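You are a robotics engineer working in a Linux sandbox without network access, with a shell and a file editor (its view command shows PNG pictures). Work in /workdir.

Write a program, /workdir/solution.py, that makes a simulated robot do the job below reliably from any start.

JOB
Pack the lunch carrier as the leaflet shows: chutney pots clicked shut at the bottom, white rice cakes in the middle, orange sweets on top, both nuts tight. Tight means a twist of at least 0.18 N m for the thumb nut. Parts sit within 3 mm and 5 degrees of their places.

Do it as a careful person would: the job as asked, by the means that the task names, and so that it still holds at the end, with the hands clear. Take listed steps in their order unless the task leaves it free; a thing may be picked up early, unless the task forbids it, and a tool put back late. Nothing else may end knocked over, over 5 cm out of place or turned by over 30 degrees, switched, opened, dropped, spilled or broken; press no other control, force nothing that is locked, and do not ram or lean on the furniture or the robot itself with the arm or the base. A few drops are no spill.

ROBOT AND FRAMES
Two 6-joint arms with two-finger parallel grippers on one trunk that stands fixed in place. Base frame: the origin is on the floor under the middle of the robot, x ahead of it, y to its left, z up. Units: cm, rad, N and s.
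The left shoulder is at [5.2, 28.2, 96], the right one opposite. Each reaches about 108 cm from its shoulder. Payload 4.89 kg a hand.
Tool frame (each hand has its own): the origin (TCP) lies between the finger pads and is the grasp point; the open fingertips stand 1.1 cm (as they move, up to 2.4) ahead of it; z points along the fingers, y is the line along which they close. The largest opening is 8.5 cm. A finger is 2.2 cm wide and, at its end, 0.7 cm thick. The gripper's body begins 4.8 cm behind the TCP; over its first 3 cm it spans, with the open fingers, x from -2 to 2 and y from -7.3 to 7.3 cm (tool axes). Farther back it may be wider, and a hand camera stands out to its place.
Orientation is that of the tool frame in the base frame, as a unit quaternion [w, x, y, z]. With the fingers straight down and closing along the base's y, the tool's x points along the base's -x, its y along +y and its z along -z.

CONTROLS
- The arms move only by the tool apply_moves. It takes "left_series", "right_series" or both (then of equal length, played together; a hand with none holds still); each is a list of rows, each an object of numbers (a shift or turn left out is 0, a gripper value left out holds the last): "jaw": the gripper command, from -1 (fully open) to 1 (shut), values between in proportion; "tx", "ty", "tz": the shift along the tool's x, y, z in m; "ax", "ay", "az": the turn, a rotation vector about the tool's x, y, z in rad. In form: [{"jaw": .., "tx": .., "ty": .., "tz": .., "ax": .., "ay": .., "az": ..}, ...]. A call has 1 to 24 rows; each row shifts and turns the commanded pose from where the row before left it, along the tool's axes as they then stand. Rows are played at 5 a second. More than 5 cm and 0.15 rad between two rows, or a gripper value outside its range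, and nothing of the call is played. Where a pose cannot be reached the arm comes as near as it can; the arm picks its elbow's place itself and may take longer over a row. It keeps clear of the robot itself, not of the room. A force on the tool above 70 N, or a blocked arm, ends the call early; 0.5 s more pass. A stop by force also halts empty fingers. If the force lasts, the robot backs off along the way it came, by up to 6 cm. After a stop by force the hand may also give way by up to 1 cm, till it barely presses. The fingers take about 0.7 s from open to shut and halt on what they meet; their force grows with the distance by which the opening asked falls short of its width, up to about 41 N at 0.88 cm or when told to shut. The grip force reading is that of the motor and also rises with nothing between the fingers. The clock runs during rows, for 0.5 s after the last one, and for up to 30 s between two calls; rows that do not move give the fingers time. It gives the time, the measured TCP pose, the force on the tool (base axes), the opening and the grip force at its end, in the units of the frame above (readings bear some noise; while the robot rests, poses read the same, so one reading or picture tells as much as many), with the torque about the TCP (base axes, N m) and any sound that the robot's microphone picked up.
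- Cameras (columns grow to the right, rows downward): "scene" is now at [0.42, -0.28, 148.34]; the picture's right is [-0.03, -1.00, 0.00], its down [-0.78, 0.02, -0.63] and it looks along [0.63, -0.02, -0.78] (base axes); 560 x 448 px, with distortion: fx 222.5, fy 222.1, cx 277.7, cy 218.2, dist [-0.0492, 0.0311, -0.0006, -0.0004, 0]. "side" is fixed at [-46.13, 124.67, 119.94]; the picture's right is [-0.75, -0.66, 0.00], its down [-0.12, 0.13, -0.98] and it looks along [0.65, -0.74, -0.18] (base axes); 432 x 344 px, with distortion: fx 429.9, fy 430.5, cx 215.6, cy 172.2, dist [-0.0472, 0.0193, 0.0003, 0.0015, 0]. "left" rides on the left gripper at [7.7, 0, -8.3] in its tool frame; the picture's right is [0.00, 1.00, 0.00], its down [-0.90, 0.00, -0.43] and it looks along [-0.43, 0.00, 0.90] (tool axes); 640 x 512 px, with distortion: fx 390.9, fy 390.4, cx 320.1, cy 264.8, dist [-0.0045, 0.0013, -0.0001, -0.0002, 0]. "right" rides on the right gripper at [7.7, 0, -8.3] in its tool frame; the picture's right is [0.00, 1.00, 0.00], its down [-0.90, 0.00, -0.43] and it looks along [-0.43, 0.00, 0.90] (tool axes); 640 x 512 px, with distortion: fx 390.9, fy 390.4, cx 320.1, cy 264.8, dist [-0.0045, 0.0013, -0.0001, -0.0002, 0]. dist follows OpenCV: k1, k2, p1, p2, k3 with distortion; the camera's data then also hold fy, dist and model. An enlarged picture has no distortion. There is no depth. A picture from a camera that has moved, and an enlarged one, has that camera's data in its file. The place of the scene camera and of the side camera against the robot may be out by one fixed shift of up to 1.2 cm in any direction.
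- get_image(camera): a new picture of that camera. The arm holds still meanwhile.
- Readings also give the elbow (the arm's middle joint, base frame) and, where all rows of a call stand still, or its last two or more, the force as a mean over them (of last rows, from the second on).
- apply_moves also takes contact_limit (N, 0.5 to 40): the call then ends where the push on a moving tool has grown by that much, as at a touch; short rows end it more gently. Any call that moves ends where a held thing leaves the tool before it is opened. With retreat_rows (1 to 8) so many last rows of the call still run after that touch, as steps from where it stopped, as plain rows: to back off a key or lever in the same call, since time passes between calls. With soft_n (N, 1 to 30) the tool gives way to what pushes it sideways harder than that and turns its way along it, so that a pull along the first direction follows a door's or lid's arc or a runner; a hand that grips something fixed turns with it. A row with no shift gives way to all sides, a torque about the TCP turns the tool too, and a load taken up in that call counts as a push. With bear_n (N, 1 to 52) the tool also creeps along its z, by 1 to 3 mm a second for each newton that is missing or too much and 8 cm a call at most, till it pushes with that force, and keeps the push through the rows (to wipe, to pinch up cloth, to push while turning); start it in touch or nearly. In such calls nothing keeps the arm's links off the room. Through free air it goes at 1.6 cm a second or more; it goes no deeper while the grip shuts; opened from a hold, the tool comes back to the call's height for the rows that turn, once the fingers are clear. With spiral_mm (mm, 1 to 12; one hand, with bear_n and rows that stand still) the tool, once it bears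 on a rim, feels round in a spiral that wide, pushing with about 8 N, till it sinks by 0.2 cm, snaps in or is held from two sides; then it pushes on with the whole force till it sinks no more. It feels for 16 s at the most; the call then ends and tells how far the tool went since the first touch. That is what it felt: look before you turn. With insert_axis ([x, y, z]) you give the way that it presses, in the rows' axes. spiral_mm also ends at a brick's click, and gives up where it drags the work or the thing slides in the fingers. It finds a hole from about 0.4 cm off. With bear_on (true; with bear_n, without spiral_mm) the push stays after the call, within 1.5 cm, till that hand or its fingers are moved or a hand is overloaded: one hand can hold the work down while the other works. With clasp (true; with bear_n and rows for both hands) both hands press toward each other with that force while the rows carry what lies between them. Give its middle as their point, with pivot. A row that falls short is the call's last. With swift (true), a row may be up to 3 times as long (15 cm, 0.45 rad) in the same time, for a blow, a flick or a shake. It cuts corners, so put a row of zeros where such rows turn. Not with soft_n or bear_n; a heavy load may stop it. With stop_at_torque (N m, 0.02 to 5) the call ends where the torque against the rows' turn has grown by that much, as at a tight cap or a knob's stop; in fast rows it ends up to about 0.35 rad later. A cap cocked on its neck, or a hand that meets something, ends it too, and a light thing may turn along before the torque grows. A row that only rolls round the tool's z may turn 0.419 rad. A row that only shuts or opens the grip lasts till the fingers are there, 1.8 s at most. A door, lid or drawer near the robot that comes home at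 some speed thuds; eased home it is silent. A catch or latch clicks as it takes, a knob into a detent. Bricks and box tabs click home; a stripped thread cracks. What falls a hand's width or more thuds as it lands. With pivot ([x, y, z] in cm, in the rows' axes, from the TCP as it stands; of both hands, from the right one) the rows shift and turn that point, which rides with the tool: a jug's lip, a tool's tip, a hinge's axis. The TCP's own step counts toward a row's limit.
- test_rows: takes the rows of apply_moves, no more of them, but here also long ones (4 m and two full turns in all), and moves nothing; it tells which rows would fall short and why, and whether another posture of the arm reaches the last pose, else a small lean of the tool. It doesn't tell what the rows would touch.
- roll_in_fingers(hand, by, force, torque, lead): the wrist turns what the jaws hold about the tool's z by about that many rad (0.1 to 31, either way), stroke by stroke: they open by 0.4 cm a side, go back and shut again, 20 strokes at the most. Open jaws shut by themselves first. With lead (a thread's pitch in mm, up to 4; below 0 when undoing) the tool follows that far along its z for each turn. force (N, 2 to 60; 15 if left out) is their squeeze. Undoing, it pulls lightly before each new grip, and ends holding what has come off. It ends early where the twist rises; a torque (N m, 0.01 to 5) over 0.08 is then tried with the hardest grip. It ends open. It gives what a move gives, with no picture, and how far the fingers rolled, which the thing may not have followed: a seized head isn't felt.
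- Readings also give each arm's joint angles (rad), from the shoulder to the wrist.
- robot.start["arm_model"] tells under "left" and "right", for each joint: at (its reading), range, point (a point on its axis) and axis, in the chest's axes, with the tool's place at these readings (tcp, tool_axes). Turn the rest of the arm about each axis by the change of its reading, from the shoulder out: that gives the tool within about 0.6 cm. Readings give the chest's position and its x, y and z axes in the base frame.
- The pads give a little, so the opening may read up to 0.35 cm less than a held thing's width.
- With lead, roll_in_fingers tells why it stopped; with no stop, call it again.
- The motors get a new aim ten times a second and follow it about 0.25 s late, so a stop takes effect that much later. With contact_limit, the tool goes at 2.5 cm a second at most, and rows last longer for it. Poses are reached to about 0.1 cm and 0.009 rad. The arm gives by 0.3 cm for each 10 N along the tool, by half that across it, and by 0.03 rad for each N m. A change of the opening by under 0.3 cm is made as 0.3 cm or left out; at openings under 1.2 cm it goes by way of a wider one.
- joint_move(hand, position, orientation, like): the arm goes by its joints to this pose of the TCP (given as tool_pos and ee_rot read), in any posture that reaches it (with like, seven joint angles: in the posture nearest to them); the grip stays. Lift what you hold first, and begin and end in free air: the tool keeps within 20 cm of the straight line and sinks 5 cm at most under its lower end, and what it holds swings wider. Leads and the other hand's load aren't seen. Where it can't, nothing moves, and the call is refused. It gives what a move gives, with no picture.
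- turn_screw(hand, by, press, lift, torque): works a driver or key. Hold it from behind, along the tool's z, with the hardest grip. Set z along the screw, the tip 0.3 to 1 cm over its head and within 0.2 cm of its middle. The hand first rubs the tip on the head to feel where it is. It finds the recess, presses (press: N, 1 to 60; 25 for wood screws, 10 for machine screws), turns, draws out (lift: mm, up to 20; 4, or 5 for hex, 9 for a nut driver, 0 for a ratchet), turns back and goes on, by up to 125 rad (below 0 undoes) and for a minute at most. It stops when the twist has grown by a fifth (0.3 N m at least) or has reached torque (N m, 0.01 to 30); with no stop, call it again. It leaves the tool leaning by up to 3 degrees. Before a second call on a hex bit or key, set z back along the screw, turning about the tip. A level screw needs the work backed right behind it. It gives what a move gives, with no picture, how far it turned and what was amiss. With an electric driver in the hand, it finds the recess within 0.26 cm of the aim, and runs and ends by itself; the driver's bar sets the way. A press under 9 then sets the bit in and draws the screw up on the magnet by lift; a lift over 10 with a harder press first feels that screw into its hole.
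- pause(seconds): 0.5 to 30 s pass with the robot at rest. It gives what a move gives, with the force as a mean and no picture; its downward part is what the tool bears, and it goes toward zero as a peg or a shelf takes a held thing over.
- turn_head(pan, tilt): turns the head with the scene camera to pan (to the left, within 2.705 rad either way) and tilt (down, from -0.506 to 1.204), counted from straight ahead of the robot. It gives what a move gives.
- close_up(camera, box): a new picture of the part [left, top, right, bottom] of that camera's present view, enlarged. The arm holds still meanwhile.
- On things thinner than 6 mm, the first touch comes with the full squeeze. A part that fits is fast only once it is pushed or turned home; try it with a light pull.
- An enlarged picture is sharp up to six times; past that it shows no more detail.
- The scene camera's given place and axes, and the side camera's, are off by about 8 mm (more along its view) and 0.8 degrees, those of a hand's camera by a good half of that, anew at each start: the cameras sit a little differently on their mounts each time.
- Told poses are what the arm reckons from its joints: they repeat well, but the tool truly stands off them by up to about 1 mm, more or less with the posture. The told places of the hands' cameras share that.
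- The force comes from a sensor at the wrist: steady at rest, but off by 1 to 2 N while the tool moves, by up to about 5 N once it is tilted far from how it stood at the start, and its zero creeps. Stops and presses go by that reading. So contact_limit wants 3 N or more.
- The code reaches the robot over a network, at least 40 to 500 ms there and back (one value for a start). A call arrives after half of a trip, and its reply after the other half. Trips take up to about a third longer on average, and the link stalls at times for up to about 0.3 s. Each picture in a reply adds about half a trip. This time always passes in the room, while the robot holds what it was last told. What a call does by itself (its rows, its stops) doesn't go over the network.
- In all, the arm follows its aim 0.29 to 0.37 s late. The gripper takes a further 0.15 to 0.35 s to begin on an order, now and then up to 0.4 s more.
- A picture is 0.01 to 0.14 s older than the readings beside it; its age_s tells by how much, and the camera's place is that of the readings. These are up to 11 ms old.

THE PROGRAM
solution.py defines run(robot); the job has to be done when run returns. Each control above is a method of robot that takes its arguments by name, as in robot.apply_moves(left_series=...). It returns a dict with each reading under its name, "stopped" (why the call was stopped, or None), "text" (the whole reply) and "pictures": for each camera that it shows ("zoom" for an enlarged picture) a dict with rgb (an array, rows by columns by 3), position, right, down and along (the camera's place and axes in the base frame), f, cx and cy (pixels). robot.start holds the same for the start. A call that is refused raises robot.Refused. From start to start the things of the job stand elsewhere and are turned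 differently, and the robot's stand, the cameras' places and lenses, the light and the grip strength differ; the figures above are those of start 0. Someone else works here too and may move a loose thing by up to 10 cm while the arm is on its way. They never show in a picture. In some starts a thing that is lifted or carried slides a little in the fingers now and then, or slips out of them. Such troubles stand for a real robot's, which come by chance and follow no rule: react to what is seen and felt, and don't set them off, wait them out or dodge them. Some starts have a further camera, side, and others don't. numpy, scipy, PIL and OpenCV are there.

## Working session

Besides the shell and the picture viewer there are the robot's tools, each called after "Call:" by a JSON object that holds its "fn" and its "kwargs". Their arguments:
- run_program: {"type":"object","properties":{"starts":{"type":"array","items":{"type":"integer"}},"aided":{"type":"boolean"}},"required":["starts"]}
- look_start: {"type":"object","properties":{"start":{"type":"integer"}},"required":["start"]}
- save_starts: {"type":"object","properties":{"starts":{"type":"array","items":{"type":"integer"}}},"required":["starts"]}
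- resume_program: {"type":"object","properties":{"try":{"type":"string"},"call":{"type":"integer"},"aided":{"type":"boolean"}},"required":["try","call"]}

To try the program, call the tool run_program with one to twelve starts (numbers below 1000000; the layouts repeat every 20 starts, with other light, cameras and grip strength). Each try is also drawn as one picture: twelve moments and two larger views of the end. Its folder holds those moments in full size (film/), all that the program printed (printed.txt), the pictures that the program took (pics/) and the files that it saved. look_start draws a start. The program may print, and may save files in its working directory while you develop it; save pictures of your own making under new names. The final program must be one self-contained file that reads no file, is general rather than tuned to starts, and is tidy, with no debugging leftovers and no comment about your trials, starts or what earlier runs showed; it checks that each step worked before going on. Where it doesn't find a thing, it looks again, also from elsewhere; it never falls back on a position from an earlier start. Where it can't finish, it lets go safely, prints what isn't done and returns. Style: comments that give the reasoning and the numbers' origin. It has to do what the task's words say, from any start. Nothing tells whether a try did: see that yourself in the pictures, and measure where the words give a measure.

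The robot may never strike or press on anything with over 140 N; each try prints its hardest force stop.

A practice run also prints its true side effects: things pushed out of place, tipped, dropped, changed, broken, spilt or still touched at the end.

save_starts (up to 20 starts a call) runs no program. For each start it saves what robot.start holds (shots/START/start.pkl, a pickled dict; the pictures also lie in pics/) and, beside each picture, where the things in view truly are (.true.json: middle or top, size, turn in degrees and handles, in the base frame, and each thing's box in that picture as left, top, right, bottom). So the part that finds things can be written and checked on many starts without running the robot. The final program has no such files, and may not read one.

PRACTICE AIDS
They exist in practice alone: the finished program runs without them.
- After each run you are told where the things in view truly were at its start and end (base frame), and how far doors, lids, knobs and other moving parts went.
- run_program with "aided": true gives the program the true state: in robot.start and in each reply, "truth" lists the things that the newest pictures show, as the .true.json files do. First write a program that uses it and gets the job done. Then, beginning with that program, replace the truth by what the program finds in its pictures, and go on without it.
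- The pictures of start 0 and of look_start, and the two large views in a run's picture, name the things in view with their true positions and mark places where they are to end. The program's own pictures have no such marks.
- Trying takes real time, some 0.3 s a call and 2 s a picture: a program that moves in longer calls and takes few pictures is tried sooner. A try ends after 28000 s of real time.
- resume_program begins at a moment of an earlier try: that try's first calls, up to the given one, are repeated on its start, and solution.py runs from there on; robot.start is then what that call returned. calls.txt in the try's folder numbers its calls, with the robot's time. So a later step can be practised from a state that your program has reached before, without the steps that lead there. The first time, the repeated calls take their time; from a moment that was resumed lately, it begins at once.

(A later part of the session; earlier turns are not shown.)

Call:
{"fn": "run_program", "kwargs": {"starts": [1,2,40,68], "aided": true}}

```text
start 1: the program ran to its end; ended at 418 s after 244 calls; force stops 0; side effects: tf cake0 broken; picture: runs/054_start1/film.png
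truly, at the start (base frame, cm): carrier frame middle [71.9, -3.5, 81.5], turned -41.0 degrees; lunch tin middle [60.6, -15.0, 76.2], turned -41.0 degrees; lunch tin middle [44.8, 0.5, 76.2], turned -52.0 degrees; lunch tin middle [58.7, 11.0, 76.2], turned -52.0 degrees; carrier lid middle [95.3, -20.3, 75.2], turned -39.0 degrees; carrier handle middle [79.2, 3.6, 76.6], turned -52.0 degrees; chutney pot middle [71.4, -25.2, 75.7], turned 106.0 degrees; rice cake middle [75.9, -33.6, 75.6], turned 130.0 degrees; sweet ball middle [84.0, -37.0, 76.0], turned -160.0 degrees; chutney pot middle [79.0, -21.3, 75.7], turned -166.0 degrees; rice cake middle [82.0, -28.5, 75.6], turned 130.0 degrees; sweet ball middle [93.6, -37.7, 75.6], turned 79.0 degrees; pot lid middle [82.1, -13.1, 74.6], turned 151.0 degrees; thumb nut middle [67.7, 20.3, 74.9], turned -21.0 degrees; pot lid middle [89.3, -7.4, 74.6], turned 137.0 degrees; thumb nut middle [70.3, 14.1, 74.9], turned 79.0 degrees
truly, at the end (base frame, cm): carrier frame middle [71.9, -3.5, 81.5], turned -41.0 degrees; lunch tin middle [60.6, -15.0, 76.2], turned -41.0 degrees; lunch tin middle [44.8, 0.5, 76.2], turned -52.0 degrees; lunch tin middle [58.7, 11.0, 76.2], turned -52.0 degrees; carrier lid middle [95.3, -20.3, 75.2], turned -39.0 degrees; carrier handle middle [79.2, 3.6, 76.6], turned -52.0 degrees; chutney pot middle [71.5, -25.2, 75.7], turned 106.0 degrees; rice cake middle [75.9, -33.6, 75.6], turned 128.0 degrees; sweet ball middle [84.1, -36.9, 76.0], turned -160.0 degrees; chutney pot middle [79.0, -21.2, 75.7], turned -166.0 degrees; rice cake middle [82.0, -28.5, 75.6], turned 130.0 degrees; sweet ball middle [93.6, -37.7, 75.6], turned 79.0 degrees; pot lid middle [82.1, -13.1, 74.6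], turned 151.0 degrees; thumb nut middle [67.7, 20.3, 74.9], turned -21.0 degrees; pot lid middle [89.3, -7.4, 74.6], turned 137.0 degrees; thumb nut middle [70.3, 14.1, 74.9], turned 79.0 degrees

start 2: the program ran to its end; ended at 291 s after 213 calls; force stops 0; side effects: none; picture: runs/054_start2/film.png
truly, at the start (base frame, cm): carrier frame middle [69.1, 6.7, 81.5], turned -43.0 degrees; lunch tin middle [55.4, -3.5, 76.2], turned 46.0 degrees; lunch tin middle [40.2, 9.8, 76.2], turned -14.0 degrees; lunch tin middle [57.5, 22.5, 76.2], turned -49.0 degrees; carrier lid middle [92.4, -8.2, 75.2], turned -47.0 degrees; carrier handle middle [76.4, 14.1, 76.6], turned -44.0 degrees; chutney pot middle [66.5, -17.6, 75.7], turned 21.0 degrees; rice cake middle [73.9, -22.8, 75.6], turned -38.0 degrees; sweet ball middle [82.9, -24.8, 76.0], turned -148.0 degrees; chutney pot middle [73.3, -12.9, 75.7], turned 140.0 degrees; rice cake middle [79.4, -18.0, 75.6], turned 140.0 degrees; sweet ball middle [62.5, -23.5, 75.6], turned -16.0 degrees; pot lid middle [79.4, -2.5, 74.6], turned 136.0 degrees; thumb nut middle [73.7, 40.3, 74.9], turned 163.0 degrees; pot lid middle [84.1, 3.4, 74.6], turned 137.0 degrees; thumb nut middle [72.3, 31.3, 74.9], turned 163.0 degrees
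truly, at the end (base frame, cm): carrier frame middle [69.1, 6.7, 81.5], turned -43.0 degrees; lunch tin middle [55.4, -3.5, 76.2], turned 46.0 degrees; lunch tin middle [40.2, 9.8, 76.2], turned -14.0 degrees; lunch tin middle [57.5, 22.5, 76.2], turned -49.0 degrees; carrier lid middle [92.4, -8.2, 75.2], turned -47.0 degrees; carrier handle middle [76.4, 14.1, 76.6], turned -44.0 degrees; chutney pot middle [66.5, -17.6, 75.7], turned 21.0 degrees; rice cake middle [73.8, -22.8, 75.6], turned -35.0 degrees; sweet ball middle [82.9, -24.8, 76.0], turned -148.0 degrees; chutney pot middle [73.3, -12.9, 75.7], turned 140.0 degrees; rice cake middle [79.4, -18.0, 75.6], turned 140.0 degrees; sweet ball middle [62.5, -23.5, 75.6], turned -16.0 degrees; pot lid middle [79.4, -2.5, 74.6], turned 136.0 degrees; thumb nut middle [73.7, 40.3, 74.9], turned 163.0 degrees; pot lid middle [84.1, 3.4, 74.6], turned 137.0 degrees; thumb nut middle [72.3, 31.3, 74.9], turned 163.0 degrees

start 40: the program ran to its end; ended at 334 s after 213 calls; force stops 0; side effects: tf cake0 broken; picture: runs/054_start40/film.png
truly, at the start (base frame, cm): carrier frame middle [72.5, -3.2, 81.5], turned -44.0 degrees; lunch tin middle [58.4, -14.7, 76.2], turned 44.0 degrees; lunch tin middle [45.0, -0.1, 76.2], turned -42.0 degrees; lunch tin middle [58.4, 11.1, 76.2], turned -41.0 degrees; carrier lid middle [96.8, -18.9, 75.2], turned -46.0 degrees; carrier handle middle [78.7, 4.2, 76.6], turned -43.0 degrees; chutney pot middle [75.0, -27.2, 75.7], turned -43.0 degrees; rice cake middle [77.8, -32.8, 75.6], turned 138.0 degrees; sweet ball middle [79.2, -43.6, 75.6], turned 32.0 degrees; chutney pot middle [77.4, -21.5, 75.7], turned 138.0 degrees; rice cake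 middle [83.2, -26.8, 75.6], turned 138.0 degrees; sweet ball middle [90.2, -32.8, 76.0], turned -122.0 degrees; pot lid middle [83.3, -13.0, 74.6], turned 128.0 degrees; thumb nut middle [66.0, 26.7, 74.9], turned -93.0 degrees; pot lid middle [88.9, -7.6, 74.6], turned 161.0 degrees; thumb nut middle [65.8, 18.8, 74.9], turned 71.0 degrees
truly, at the end (base frame, cm): carrier frame middle [72.5, -3.2, 81.5], turned -44.0 degrees; lunch tin middle [58.4, -14.7, 76.2], turned 44.0 degrees; lunch tin middle [45.0, -0.1, 76.2], turned -42.0 degrees; lunch tin middle [58.4, 11.1, 76.2], turned -41.0 degrees; carrier lid middle [96.8, -18.9, 75.2], turned -46.0 degrees; carrier handle middle [78.7, 4.2, 76.6], turned -43.0 degrees; chutney pot middle [75.1, -27.2, 75.7], turned -43.0 degrees; rice cake middle [77.5, -32.8, 75.6], turned 129.0 degrees; sweet ball middle [79.2, -43.6, 75.6], turned 32.0 degrees; chutney pot middle [77.4, -21.5, 75.7], turned 138.0 degrees; rice cake middle [83.2, -26.8, 75.6], turned 138.0 degrees; sweet ball middle [90.2, -32.8, 76.0], turned -122.0 degrees; pot lid middle [83.3, -13.0, 74.6], turned 128.0 degrees; thumb nut middle [66.0, 26.7, 74.9], turned -93.0 degrees; pot lid middle [88.9, -7.6, 74.6], turned 161.0 degrees; thumb nut middle [65.8, 18.8, 74.9], turned 71.0 degrees

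start 68: the program ran to its end; ended at 307 s after 213 calls; force stops 0; side effects: none; picture: runs/054_start68/film.png
truly, at the start (base frame, cm): carrier frame middle [72.4, -3.0, 81.5], turned -43.0 degrees; lunch tin middle [62.2, -15.9, 76.2], turned -49.0 degrees; lunch tin middle [48.3, -2.0, 76.2], turned -49.0 degrees; lunch tin middle [57.5, 10.7, 76.2], turned -43.0 degrees; carrier lid middle [96.3, -22.4, 75.2], turned -40.0 degrees; carrier handle middle [79.8, 3.4, 76.6], turned -45.0 degrees; chutney pot middle [68.7, -28.6, 75.7], turned 82.0 degrees; rice cake middle [76.7, -34.9, 75.6], turned 133.0 degrees; sweet ball middle [82.1, -40.7, 76.0], turned 133.0 degrees; chutney pot middle [77.2, -23.6, 75.7], turned 133.0 degrees; rice cake middle [82.6, -29.4, 75.6], turned 133.0 degrees; sweet ball middle [87.9, -35.2, 76.0], turned 133.0 degrees; pot lid middle [82.9, -11.6, 74.6], turned 149.0 degrees; thumb nut middle [66.9, 21.8, 74.9], turned -125.0 degrees; pot lid middle [88.6, -7.6, 74.6], turned 131.0 degrees; thumb nut middle [69.1, 13.7, 74.9], turned 107.0 degrees
truly, at the end (base frame, cm): carrier frame middle [72.4, -3.0, 81.5], turned -43.0 degrees; lunch tin middle [62.2, -15.9, 76.2], turned -49.0 degrees; lunch tin middle [48.3, -2.0, 76.2], turned -49.0 degrees; lunch tin middle [57.5, 10.7, 76.2], turned -43.0 degrees; carrier lid middle [96.3, -22.4, 75.2], turned -40.0 degrees; carrier handle middle [79.8, 3.4, 76.6], turned -45.0 degrees; chutney pot middle [68.7, -28.6, 75.7], turned 82.0 degrees; rice cake middle [76.9, -34.8, 75.6], turned 129.0 degrees; sweet ball middle [82.1, -40.7, 76.0], turned 133.0 degrees; chutney pot middle [77.2, -23.6, 75.7], turned 133.0 degrees; rice cake middle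 [82.6, -29.4, 75.6], turned 133.0 degrees; sweet ball middle [88.0, -35.2, 76.0], turned 133.0 degrees; pot lid middle [82.9, -11.6, 74.6], turned 149.0 degrees; thumb nut middle [66.9, 21.8, 74.9], turned -125.0 degrees; pot lid middle [88.6, -7.6, 74.6], turned 131.0 degrees; thumb nut middle [69.1, 13.7, 74.9], turned 107.0 degrees
```

```bash
cd /workdir && cp dev/final_051.py solution.py; for s in 1 2 40 68; do echo == $s; sed -E 's/\([0-9.]+\) \|/|/g' runs/054_start$s/log.txt; done
```

```text
== 1
[4.3]
4.41/1.7(1.6) 4.41/1.2| 4.38/2.2(1.7) 4.38/1.8| 4.41/2.1!(2.6) 4.41/2.3| 4.38/2.3(1.9) 4.38/1.9| 5.28/0.0!(3.0) 4.41/2.1| 4.38/2.2(1.9) 4.38/2.0| 4.41/1.6(2.5) 4.41/1.8| 4.38/2.0(1.9) 4.38/2.1| 4.41/1.8(1.6) 4.27/0.0!| 4.41/3.0!(3.2) 4.41/1.6| 
[4.15]
4.27/2.8(1.9) 4.27/3.0| 4.27/3.3(1.9) 4.27/2.9| 4.27/3.2(1.9) 4.27/2.4| 4.27/2.7(1.9) 4.27/3.1| 4.27/3.3(1.9) 4.27/3.2| 4.27/3.0(1.9) 4.27/3.3| 4.23/3.4(1.9) 4.23/2.9| 4.23/3.8(1.6) 4.23/3.1| 4.23/3.5(1.7) 4.23/3.3| 4.23/3.5(1.9) 4.23/3.5| 
[5.2, 4.9, 4.6, 4.3]
4.38/2.7(2.3) 4.38/2.0| 4.38/2.8(2.3) 4.38/2.6| 4.38/3.1(2.5) 4.38/2.8| 4.38/2.0(2.3) 4.38/2.1| 4.38/2.4(2.2) 4.38/2.2| 4.38/2.8(2.6) 4.38/2.0| 4.38/2.2(2.3) 4.38/2.1| 4.38/2.4(2.3) 4.38/2.5| 4.38/3.1(2.5) 4.38/2.2| 4.38/3.0(2.3) 4.38/2.2| 
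[5.2, 4.85, 4.5, 4.15]
4.20/3.6(2.5) 4.20/3.6| 4.20/4.6(2.2) 4.20/3.6| 4.20/4.4(2.0) 4.20/3.9| 4.30/3.2!(3.3) 4.17/4.0| 4.20/3.2(2.5) 4.20/3.5| 4.20/3.7(2.5) 4.20/3.1| 4.20/2.8(2.3) 4.20/3.0| 4.20/3.1(2.3) 4.20/3.3| 4.20/3.5(2.3) 4.20/2.9| 4.20/2.9(2.5) 4.20/2.7| 
4.6 4.58/0.8(1.9) 4.58/0.7(1.2) 4.58/0.8(1.3) 4.58/0.2(1.3)
4.3 4.38/2.1(1.5) 4.38/1.7(1.3) 4.38/1.6(1.3) 4.38/1.8(1.3)
4.0 4.13/4.6(1.7) 4.13/3.7(1.3) 4.13/4.2(1.2) 4.13/4.3(1.3)
3.7 3.95/7.5(1.5) 3.95/7.3(1.3) 3.95/6.8(1.3) 3.95/6.8(1.3)
3.4 3.74/12.3(1.6) 3.74/12.1(1.3) 3.74/11.6(1.3) 3.74/12.5(1.3)
3.0 3.43/15.5(2.3) 3.43/14.9(1.3) 3.43/15.2(1.3) 3.43/15.8(1.3)
0 2.90/26.1(1.5) 2.55/26.4(1.3) 2.55/26.1(1.2) 2.55/25.8(1.3)
== 2
[4.3]
4.45/3.1(1.3) 4.42/2.1| 4.42/2.6(1.5) 4.42/2.1| 4.42/1.7(2.3) 4.42/1.9| 4.42/2.8(1.4) 4.35/2.2| 4.45/2.3(1.6) 4.42/2.4| 4.35/2.0(1.5) 4.35/2.6| 4.45/2.4(1.3) 4.42/2.0!| 4.42/3.2(1.3) 4.35/2.5| 4.42/2.3(2.2) 4.42/2.0| 4.35/2.5(1.3) 4.35/2.4| 
[4.15]
4.29/3.1(1.5) 4.29/3.5| 4.29/3.0(1.3) 4.29/2.6| 4.29/2.9(1.5) 4.29/2.9| 4.29/2.7(1.3) 4.22/2.9| 4.29/2.8(1.3) 4.29/2.8| 4.29/2.9(1.8) 4.22/3.2| 4.29/3.5(1.3) 4.22/3.0| 4.22/2.9(1.3) 4.22/3.3| 4.29/3.8(1.4) 4.29/3.3| 4.22/3.2(1.3) 4.22/3.3| 
[5.2, 4.9, 4.6, 4.3]
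4.35/3.0(2.1) 4.35/2.6| 4.35/2.2(2.2) 4.35/2.4| 4.35/2.9(1.9) 4.35/2.4| 4.35/2.4(1.9) 4.35/2.6| 4.35/2.6(2.3) 4.35/2.4| 4.35/2.2(1.9) 4.35/2.4| 4.35/2.8(2.1) 4.35/2.4| 4.35/3.0(1.9) 4.35/2.7| 4.35/2.2(1.7) 4.35/2.2| 4.35/1.5(2.2) 4.35/2.1| 
[5.2, 4.85, 4.5, 4.15]
4.22/3.4(1.9) 4.22/2.6| 4.22/4.1(1.9) 4.22/3.0| 4.29/3.6(2.1) 4.29/3.4| 4.29/4.0(1.9) 4.29/3.6| 4.29/3.6(1.7) 4.22/2.7| 4.29/3.1(1.9) 4.22/3.4| 4.22/3.4(2.2) 4.22/3.2| 4.29/4.3(2.1) 4.29/3.3| 4.29/3.5(1.7) 4.29/3.5| 4.29/3.4(2.1) 4.29/2.8| 
== 40
[4.3]
4.40/1.9(1.7) 4.40/1.7| 4.36/3.0(1.5) 4.36/2.3| 4.40/2.7!(2.4) 4.36/2.1| 4.40/1.9!(2.3) 4.40/2.2| 4.40/2.6(2.3) 4.40/1.5| 4.36/3.1(1.6) 4.36/2.5| 4.40/2.5(1.5) 4.36/2.3| 4.40/2.3(2.2) 4.40/1.8| 5.28/0.2!(2.2) 4.36/2.6| 4.00/23.6(2.3) 4.31/1.8!| 
[4.15]
4.25/1.9!(2.1) 4.25/1.4| 4.20/2.6(1.5) 4.20/2.4| 4.25/2.3(1.5) 4.25/2.0| 4.20/2.5(1.5) 4.20/1.7| 4.20/11.2(2.8) 4.25/1.4!| 4.20/2.0(1.5) 4.20/1.5| 4.20/1.2(1.9) 4.20/1.2| 4.25/1.2!(2.4) 4.25/0.4| 4.16/1.6(1.5) 4.16/1.7| 4.20/1.6(1.5) 4.20/0.9| 
[5.2, 4.9, 4.6, 4.3]
4.31/0.9(2.1) 4.31/1.4| 4.31/0.6(2.0) 4.31/0.5| 4.31/1.0(2.0) 4.31/1.1| 4.31/0.7(1.9) 4.31/0.8| 4.31/0.8(2.1) 4.31/0.5| 4.31/1.2(1.9) 4.31/1.0| 4.31/1.1(1.9) 4.31/1.3| 4.31/1.4(2.1) 4.31/0.7| 4.31/0.8(2.0) 4.31/0.7| 4.31/1.3(2.3) 4.31/0.8| 
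[5.2, 4.85, 4.5, 4.15]
3.76/20.5(2.1) 4.29/0.9!| 4.20/0.1!(2.8) 4.25/1.3| 5.17/0.0!(2.9) 4.16/0.1| 5.08/1.3!(2.7) 4.20/0.9| 4.20/1.0(2.1) 4.20/1.2| 4.20/1.7(2.1) 4.20/1.0| 4.16/1.7(1.8) 4.16/0.9| 4.16/1.7(2.1) 4.16/1.0| 4.16/0.9(2.1) 4.16/1.7| 4.16/1.5(2.1) 4.16/0.7| 
== 68
[4.3]
4.39/2.1(1.8) 4.39/2.0| 4.39/3.0(1.3) 4.39/1.7| 4.39/0.8(2.2) 4.32/0.5!| 4.37/1.3(1.4) 4.37/1.8| 4.39/1.8(1.4) 4.39/1.5| 4.37/2.7(1.4) 4.37/2.0| 5.25/0.0!(2.2) 4.39/1.9| 4.37/2.4(1.4) 4.37/2.2| 4.39/2.1!(2.3) 4.37/1.8| 4.39/1.9!(2.3) 4.39/1.7| 
[4.15]
4.29/3.0(1.6) 4.29/2.9| 4.29/2.8(1.4) 4.29/2.4| 4.24/2.9(1.6) 4.24/2.5| 4.24/3.5(1.6) 4.24/2.8| 4.24/3.9(1.3) 4.24/2.9| 4.24/3.2(1.4) 4.24/3.8| 4.24/3.0(1.5) 4.24/3.0| 4.24/2.9(1.5) 4.24/3.5| 4.24/3.0(1.4) 4.24/2.6| 4.24/4.0(1.3) 4.24/2.9| 
[5.2, 4.9, 4.6, 4.3]
4.37/2.4(2.0) 4.32/2.5| 4.37/2.4(2.2) 4.32/1.7| 4.37/1.8(2.0) 4.37/2.3| 4.37/2.3(1.8) 4.37/2.4| 4.32/2.2(2.0) 4.37/1.2| 4.37/2.5(1.9) 4.37/2.5| 4.32/2.4(2.2) 4.32/2.1| 4.37/2.4(2.2) 4.32/2.2| 4.37/2.4(2.2) 4.37/2.2| 4.37/2.4(2.0) 4.32/2.8| 
[5.2, 4.85, 4.5, 4.15]
4.21/4.4(2.0) 4.21/3.9| 4.47/0.1(2.9) 4.29/2.6| 4.24/3.1(2.0) 4.24/3.1| 4.24/3.3(1.9) 4.24/3.0| 4.24/3.1(2.2) 4.24/2.9| 4.24/2.7(2.2) 4.24/2.6| 4.24/3.5(1.9) 4.24/3.0| 4.24/3.2(1.8) 4.24/3.2| 4.24/3.1(1.9) 4.24/2.7| 4.24/4.0(2.2) 4.24/3.1| 
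```

```bash
cd /workdir && cat src/d_arm.py && cat dev/sub.py dev/build.sh
```

```text
# ---------------------------------------------------------------- one arm

OPEN = 8.5
# Link lengths, from the arm model: TCP to wrist, wrist link, the wrist's sideways offset
# from the plane of the arm, upper arm and forearm.
TO_WRIST, WRIST_LINK, WRIST_OFFSET, UPPER_ARM, FOREARM = 24.2, 10.0, 13.4, 42.5, 39.2


class Arm:
    """Turns goals in the base frame into rows. Rows count from the commanded pose, not from
    the measured one, so that is kept track of here, as aim."""

    def __init__(self, robot, side):
        self.robot, self.side, self.reply = robot, side, robot.start
        self.base = np.add(robot.start["arm_model"][side]["point"][0], robot.start["chest position"])
        self.aim = self.pose
        self.camera = Camera()
        self.held, self.held_at = None, None    # the part in the fingers and its pose in the tool frame
        self.grip, self.taken_from = None, None     # how and where it was picked up
        self.parked, self.pressing = False, False
        self.heard = ""

    def read(self, name):
        return self.reply[f"{self.side}_{name}"]

    @property
    def pose(self):
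        w, x, y, z = self.read("ee_rot")
        return pose(self.read("tool_pos"), Rotation.from_quat([x, y, z, w]).as_rotvec())

    @property
    def width(self):
        return self.read("grip_width")

    @property
    def force(self):
        return np.array(self.read("ft_force"))

    @property
    def holding(self):
        """Empty fingers read up to 0.2 N, unless they are shut on each other."""
        return self.read("gripper_force") > 0.5 and abs(self.width - self.grip.width) < self.grip.spread

    def bearing(self, T):
        """The direction, seen from above, in which the arm points for these tool poses."""
        x, y, _ = np.moveaxis(T[..., :3, 3] - TO_WRIST * T[..., :3, 2] - self.base, -1, 0)
        return np.arctan2(y, x) + np.sign(self.base[1]) * np.arcsin(np.minimum(WRIST_OFFSET / np.hypot(x, y), 1))

    def posture(self, T, tool_spheres):
        """For many tool poses: the reach that is left (negative if none), the last joint's angle,
        and the spheres of the hand, the wrist and the forearm's outer half."""
        bearing = self.bearing(T)
        ahead = np.column_stack([np.cos(bearing), np.sin(bearing), 0 * bearing])
        left = np.cross((0, 0, 1), ahead)
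        link = np.cross(T[:, :3, 2], left)
        link /= np.linalg.norm(link, axis=1, keepdims=True)
        wrist = T[:, :3, 3] - TO_WRIST * T[:, :3, 2]
        knee = wrist - WRIST_LINK * link
        end = knee + np.sign(self.base[1]) * WRIST_OFFSET * left
        out, up = ((end - self.base) * ahead).sum(1), end[:, 2] - self.base[2]
        stretch = np.hypot(out, up)
        slope = np.arctan2(up, out) - np.arccos(np.clip(
            (stretch ** 2 + FOREARM ** 2 - UPPER_ARM ** 2) / (2 * stretch * FOREARM), -1, 1))
        forearm = np.cos(slope)[:, None] * ahead + np.outer(np.sin(slope), (0, 0, 1))
        roll = np.arctan2((link * T[:, :3, 1]).sum(1), -(link * T[:, :3, 0]).sum(1))
        links = [np.linspace(a, b, 4, axis=1) for a, b in
                 ((wrist + 2 * link, knee), (knee + 0.15 * (knee - end), end), (end, end - 20 * forearm))]
        middles = np.concatenate([tool_spheres[:, :3] @ T[:, :3, :3].transpose(0, 2, 1) + T[:, None, :3, 3], *links], 1)
        # The last joint stops at 3.05 rad.
        spare = np.where((stretch > 30) & (np.abs(roll) < 2.9), UPPER_ARM + FOREARM - stretch, -1)
        return spare, roll, middles, np.r_[tool_spheres[:, 3], np.full(12, 4.6)]

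    def bulk(self, tool, tool_spheres):
        """The room that it takes up at this tool pose, as an obstacle for the other arm."""
        _, _, middles, radii = self.posture(tool[None], tool_spheres)
        return Part(Kind("arm", [block(z + r, r, at=(x, y), bottom=z - r) for (x, y, z), r in zip(middles[0], radii)]), pose())

    def line(self, A, B, step=4.0):
        """Poses from A to B, no further apart than a row may be. The hand turns the way round
        that keeps the last joint off its end stop."""
        ends = []
        for T in (A, B):
            yaw = self.bearing(T) + wrap(heading(T @ FINGERS_DOWN) - self.bearing(T))
            ends.append(np.r_[T[:3, 3], yaw, turn_of(level((0, 0, 0), -yaw) @ T @ FINGERS_DOWN)])
        change = ends[1] - ends[0]
        # The arm stops 0.3 s late and gives 33 N per cm; at 1.2 cm a row downwards, meeting
        # something unforeseen adds at most 60 N to the 70 N at which it stops.
        count = int(max(np.linalg.norm(change[:3]) / step, -change[2] / 1.2, np.linalg.norm(change[3:]) / 0.135)) + 1
        return [level(q[:3], q[3]) @ pose(turn=q[4:]) @ FINGERS_DOWN for q in np.linspace(*ends, count + 1)[1:]]

    def take_reply(self, reply):
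        self.reply = reply
        self.heard += str(reply.get("heard", ""))
        if self.held:
            self.held.T = self.pose @ self.held_at
        return reply["stopped"] or ("out of reach" if "out of reach" in reply["text"] else None)

    def play(self, rows, **options):
        return self.take_reply(self.robot.apply_moves(**{f"{self.side}_series": rows}, **options))

    def move(self, *goals, step=4.0, feel=None):
        """Straight lines through the goals. With feel it ends at a push of that many newtons,
        and tells whether it did; any other stop is trouble."""
        path = [self.aim]
        for goal in goals:
            path += self.line(path[-1], goal, step)
        path.append(path[-1])   # a still row lets the arm catch up before a picture or reading
        rows = [dict(zip(("tx", "ty", "tz", "ax", "ay", "az"), map(float, np.r_[T[:3, 3] / 100, turn_of(T)])))
                for T in (inv(A) @ B for A, B in zip(path, path[1:]))]
        for chunk in (rows[k:k + 24] for k in range(0, len(rows), 24)):
            stopped = self.play(chunk, **({"contact_limit": feel} if feel and len(chunk) > 1 else {}))
            if not stopped:
                continue
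            reached = np.argmin([np.abs(T - self.pose).sum() for T in path])
            if "as much as was asked" in stopped:
                # The aim stays on the line, as far along as the tool got.
                way = unit(path[-1][:3, 3] - path[0][:3, 3])
                self.aim = pose(way * ((self.pose - path[reached])[:3, 3] @ way)) @ path[reached]
                return True
            self.aim = self.pose
            if "left the tool" not in stopped or not self.held:
                raise Trouble(stopped)
            if not self.holding:
                raise Trouble(f"the {self.held.kind.name} has slipped out")
            # Food is held so lightly that it is sometimes told lost while the fingers still have it.
            return self.move(*path[reached + 1:-1], step=step, feel=feel)
        self.aim = path[-1]
        return False

    def settle(self, goal, point=(0, 0, 0)):
        """Brings a point of the tool frame to where goal has it, making up for the millimetre
        by which the arm stops short of its aim."""
        self.move(goal, step=1.0)
        for _ in range(2):
            short = carry(goal, point) - carry(self.pose, point)
            if np.linalg.norm(short[:2]) > 0.035:
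                self.move(pose(np.clip(0.8 * short, -0.3, 0.3)) @ self.aim)

    def sink(self, depth, feel, step=0.5):
        return self.move(raised(self.aim, -depth), step=step, feel=feel)

    def twist(self, angle, step=0.4, **limit):
        """Turns the hand about its own axis; tells whether a torque has stopped it."""
        count = int(abs(angle) / step) + 1
        stopped = self.play([{"az": float(angle / count)}] * count, **limit)
        self.aim = self.pose if stopped else self.aim @ pose(turn=(0, 0, angle))
        if stopped and "torque" not in stopped:
            raise Trouble(stopped)
        return bool(stopped)

    def jaws(self, width):
        """The fingers halt where a light thing gives way before them; then the order is repeated."""
        for _ in range(4):
            if not self.play([{"jaw": float(1 - 2 * width / OPEN)}]):
                return
            self.aim = self.pose

    def look(self, scale=1.0):
        fingers = hand_spheres(self.width)
        fingers[:, :3] = carry(self.pose, fingers[:, :3])
        return View(self.robot.get_image(camera=self.side)["pictures"][self.side], self.camera, fingers, scale)
def sub(f,a,b):
    f='/workdir/'+(f if '/' in f else 'src/'+f+'.py'); s=open(f).read(); assert s.count(a)==1,(f,a[:60],s.count(a)); open(f,'w').write(s.replace(a,b))
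def cut(f,a,z,b):
    f='/workdir/'+(f if '/' in f else 'src/'+f+'.py'); s=open(f).read(); assert s.count(a)==1,(f,a[:60],s.count(a)); i=s.index(a); j=s.index(z,i+1) if z else len(s); open(f,'w').write(s[:i]+b+s[j:])
#!/bin/bash
cd /workdir; cat src/*.py > solution.py
if [ "$1" != final ]; then cat dev/log.py >> solution.py; [ -n "$1" ] && cat "$1" >> solution.py; fi
python3 -c "import solution"
```

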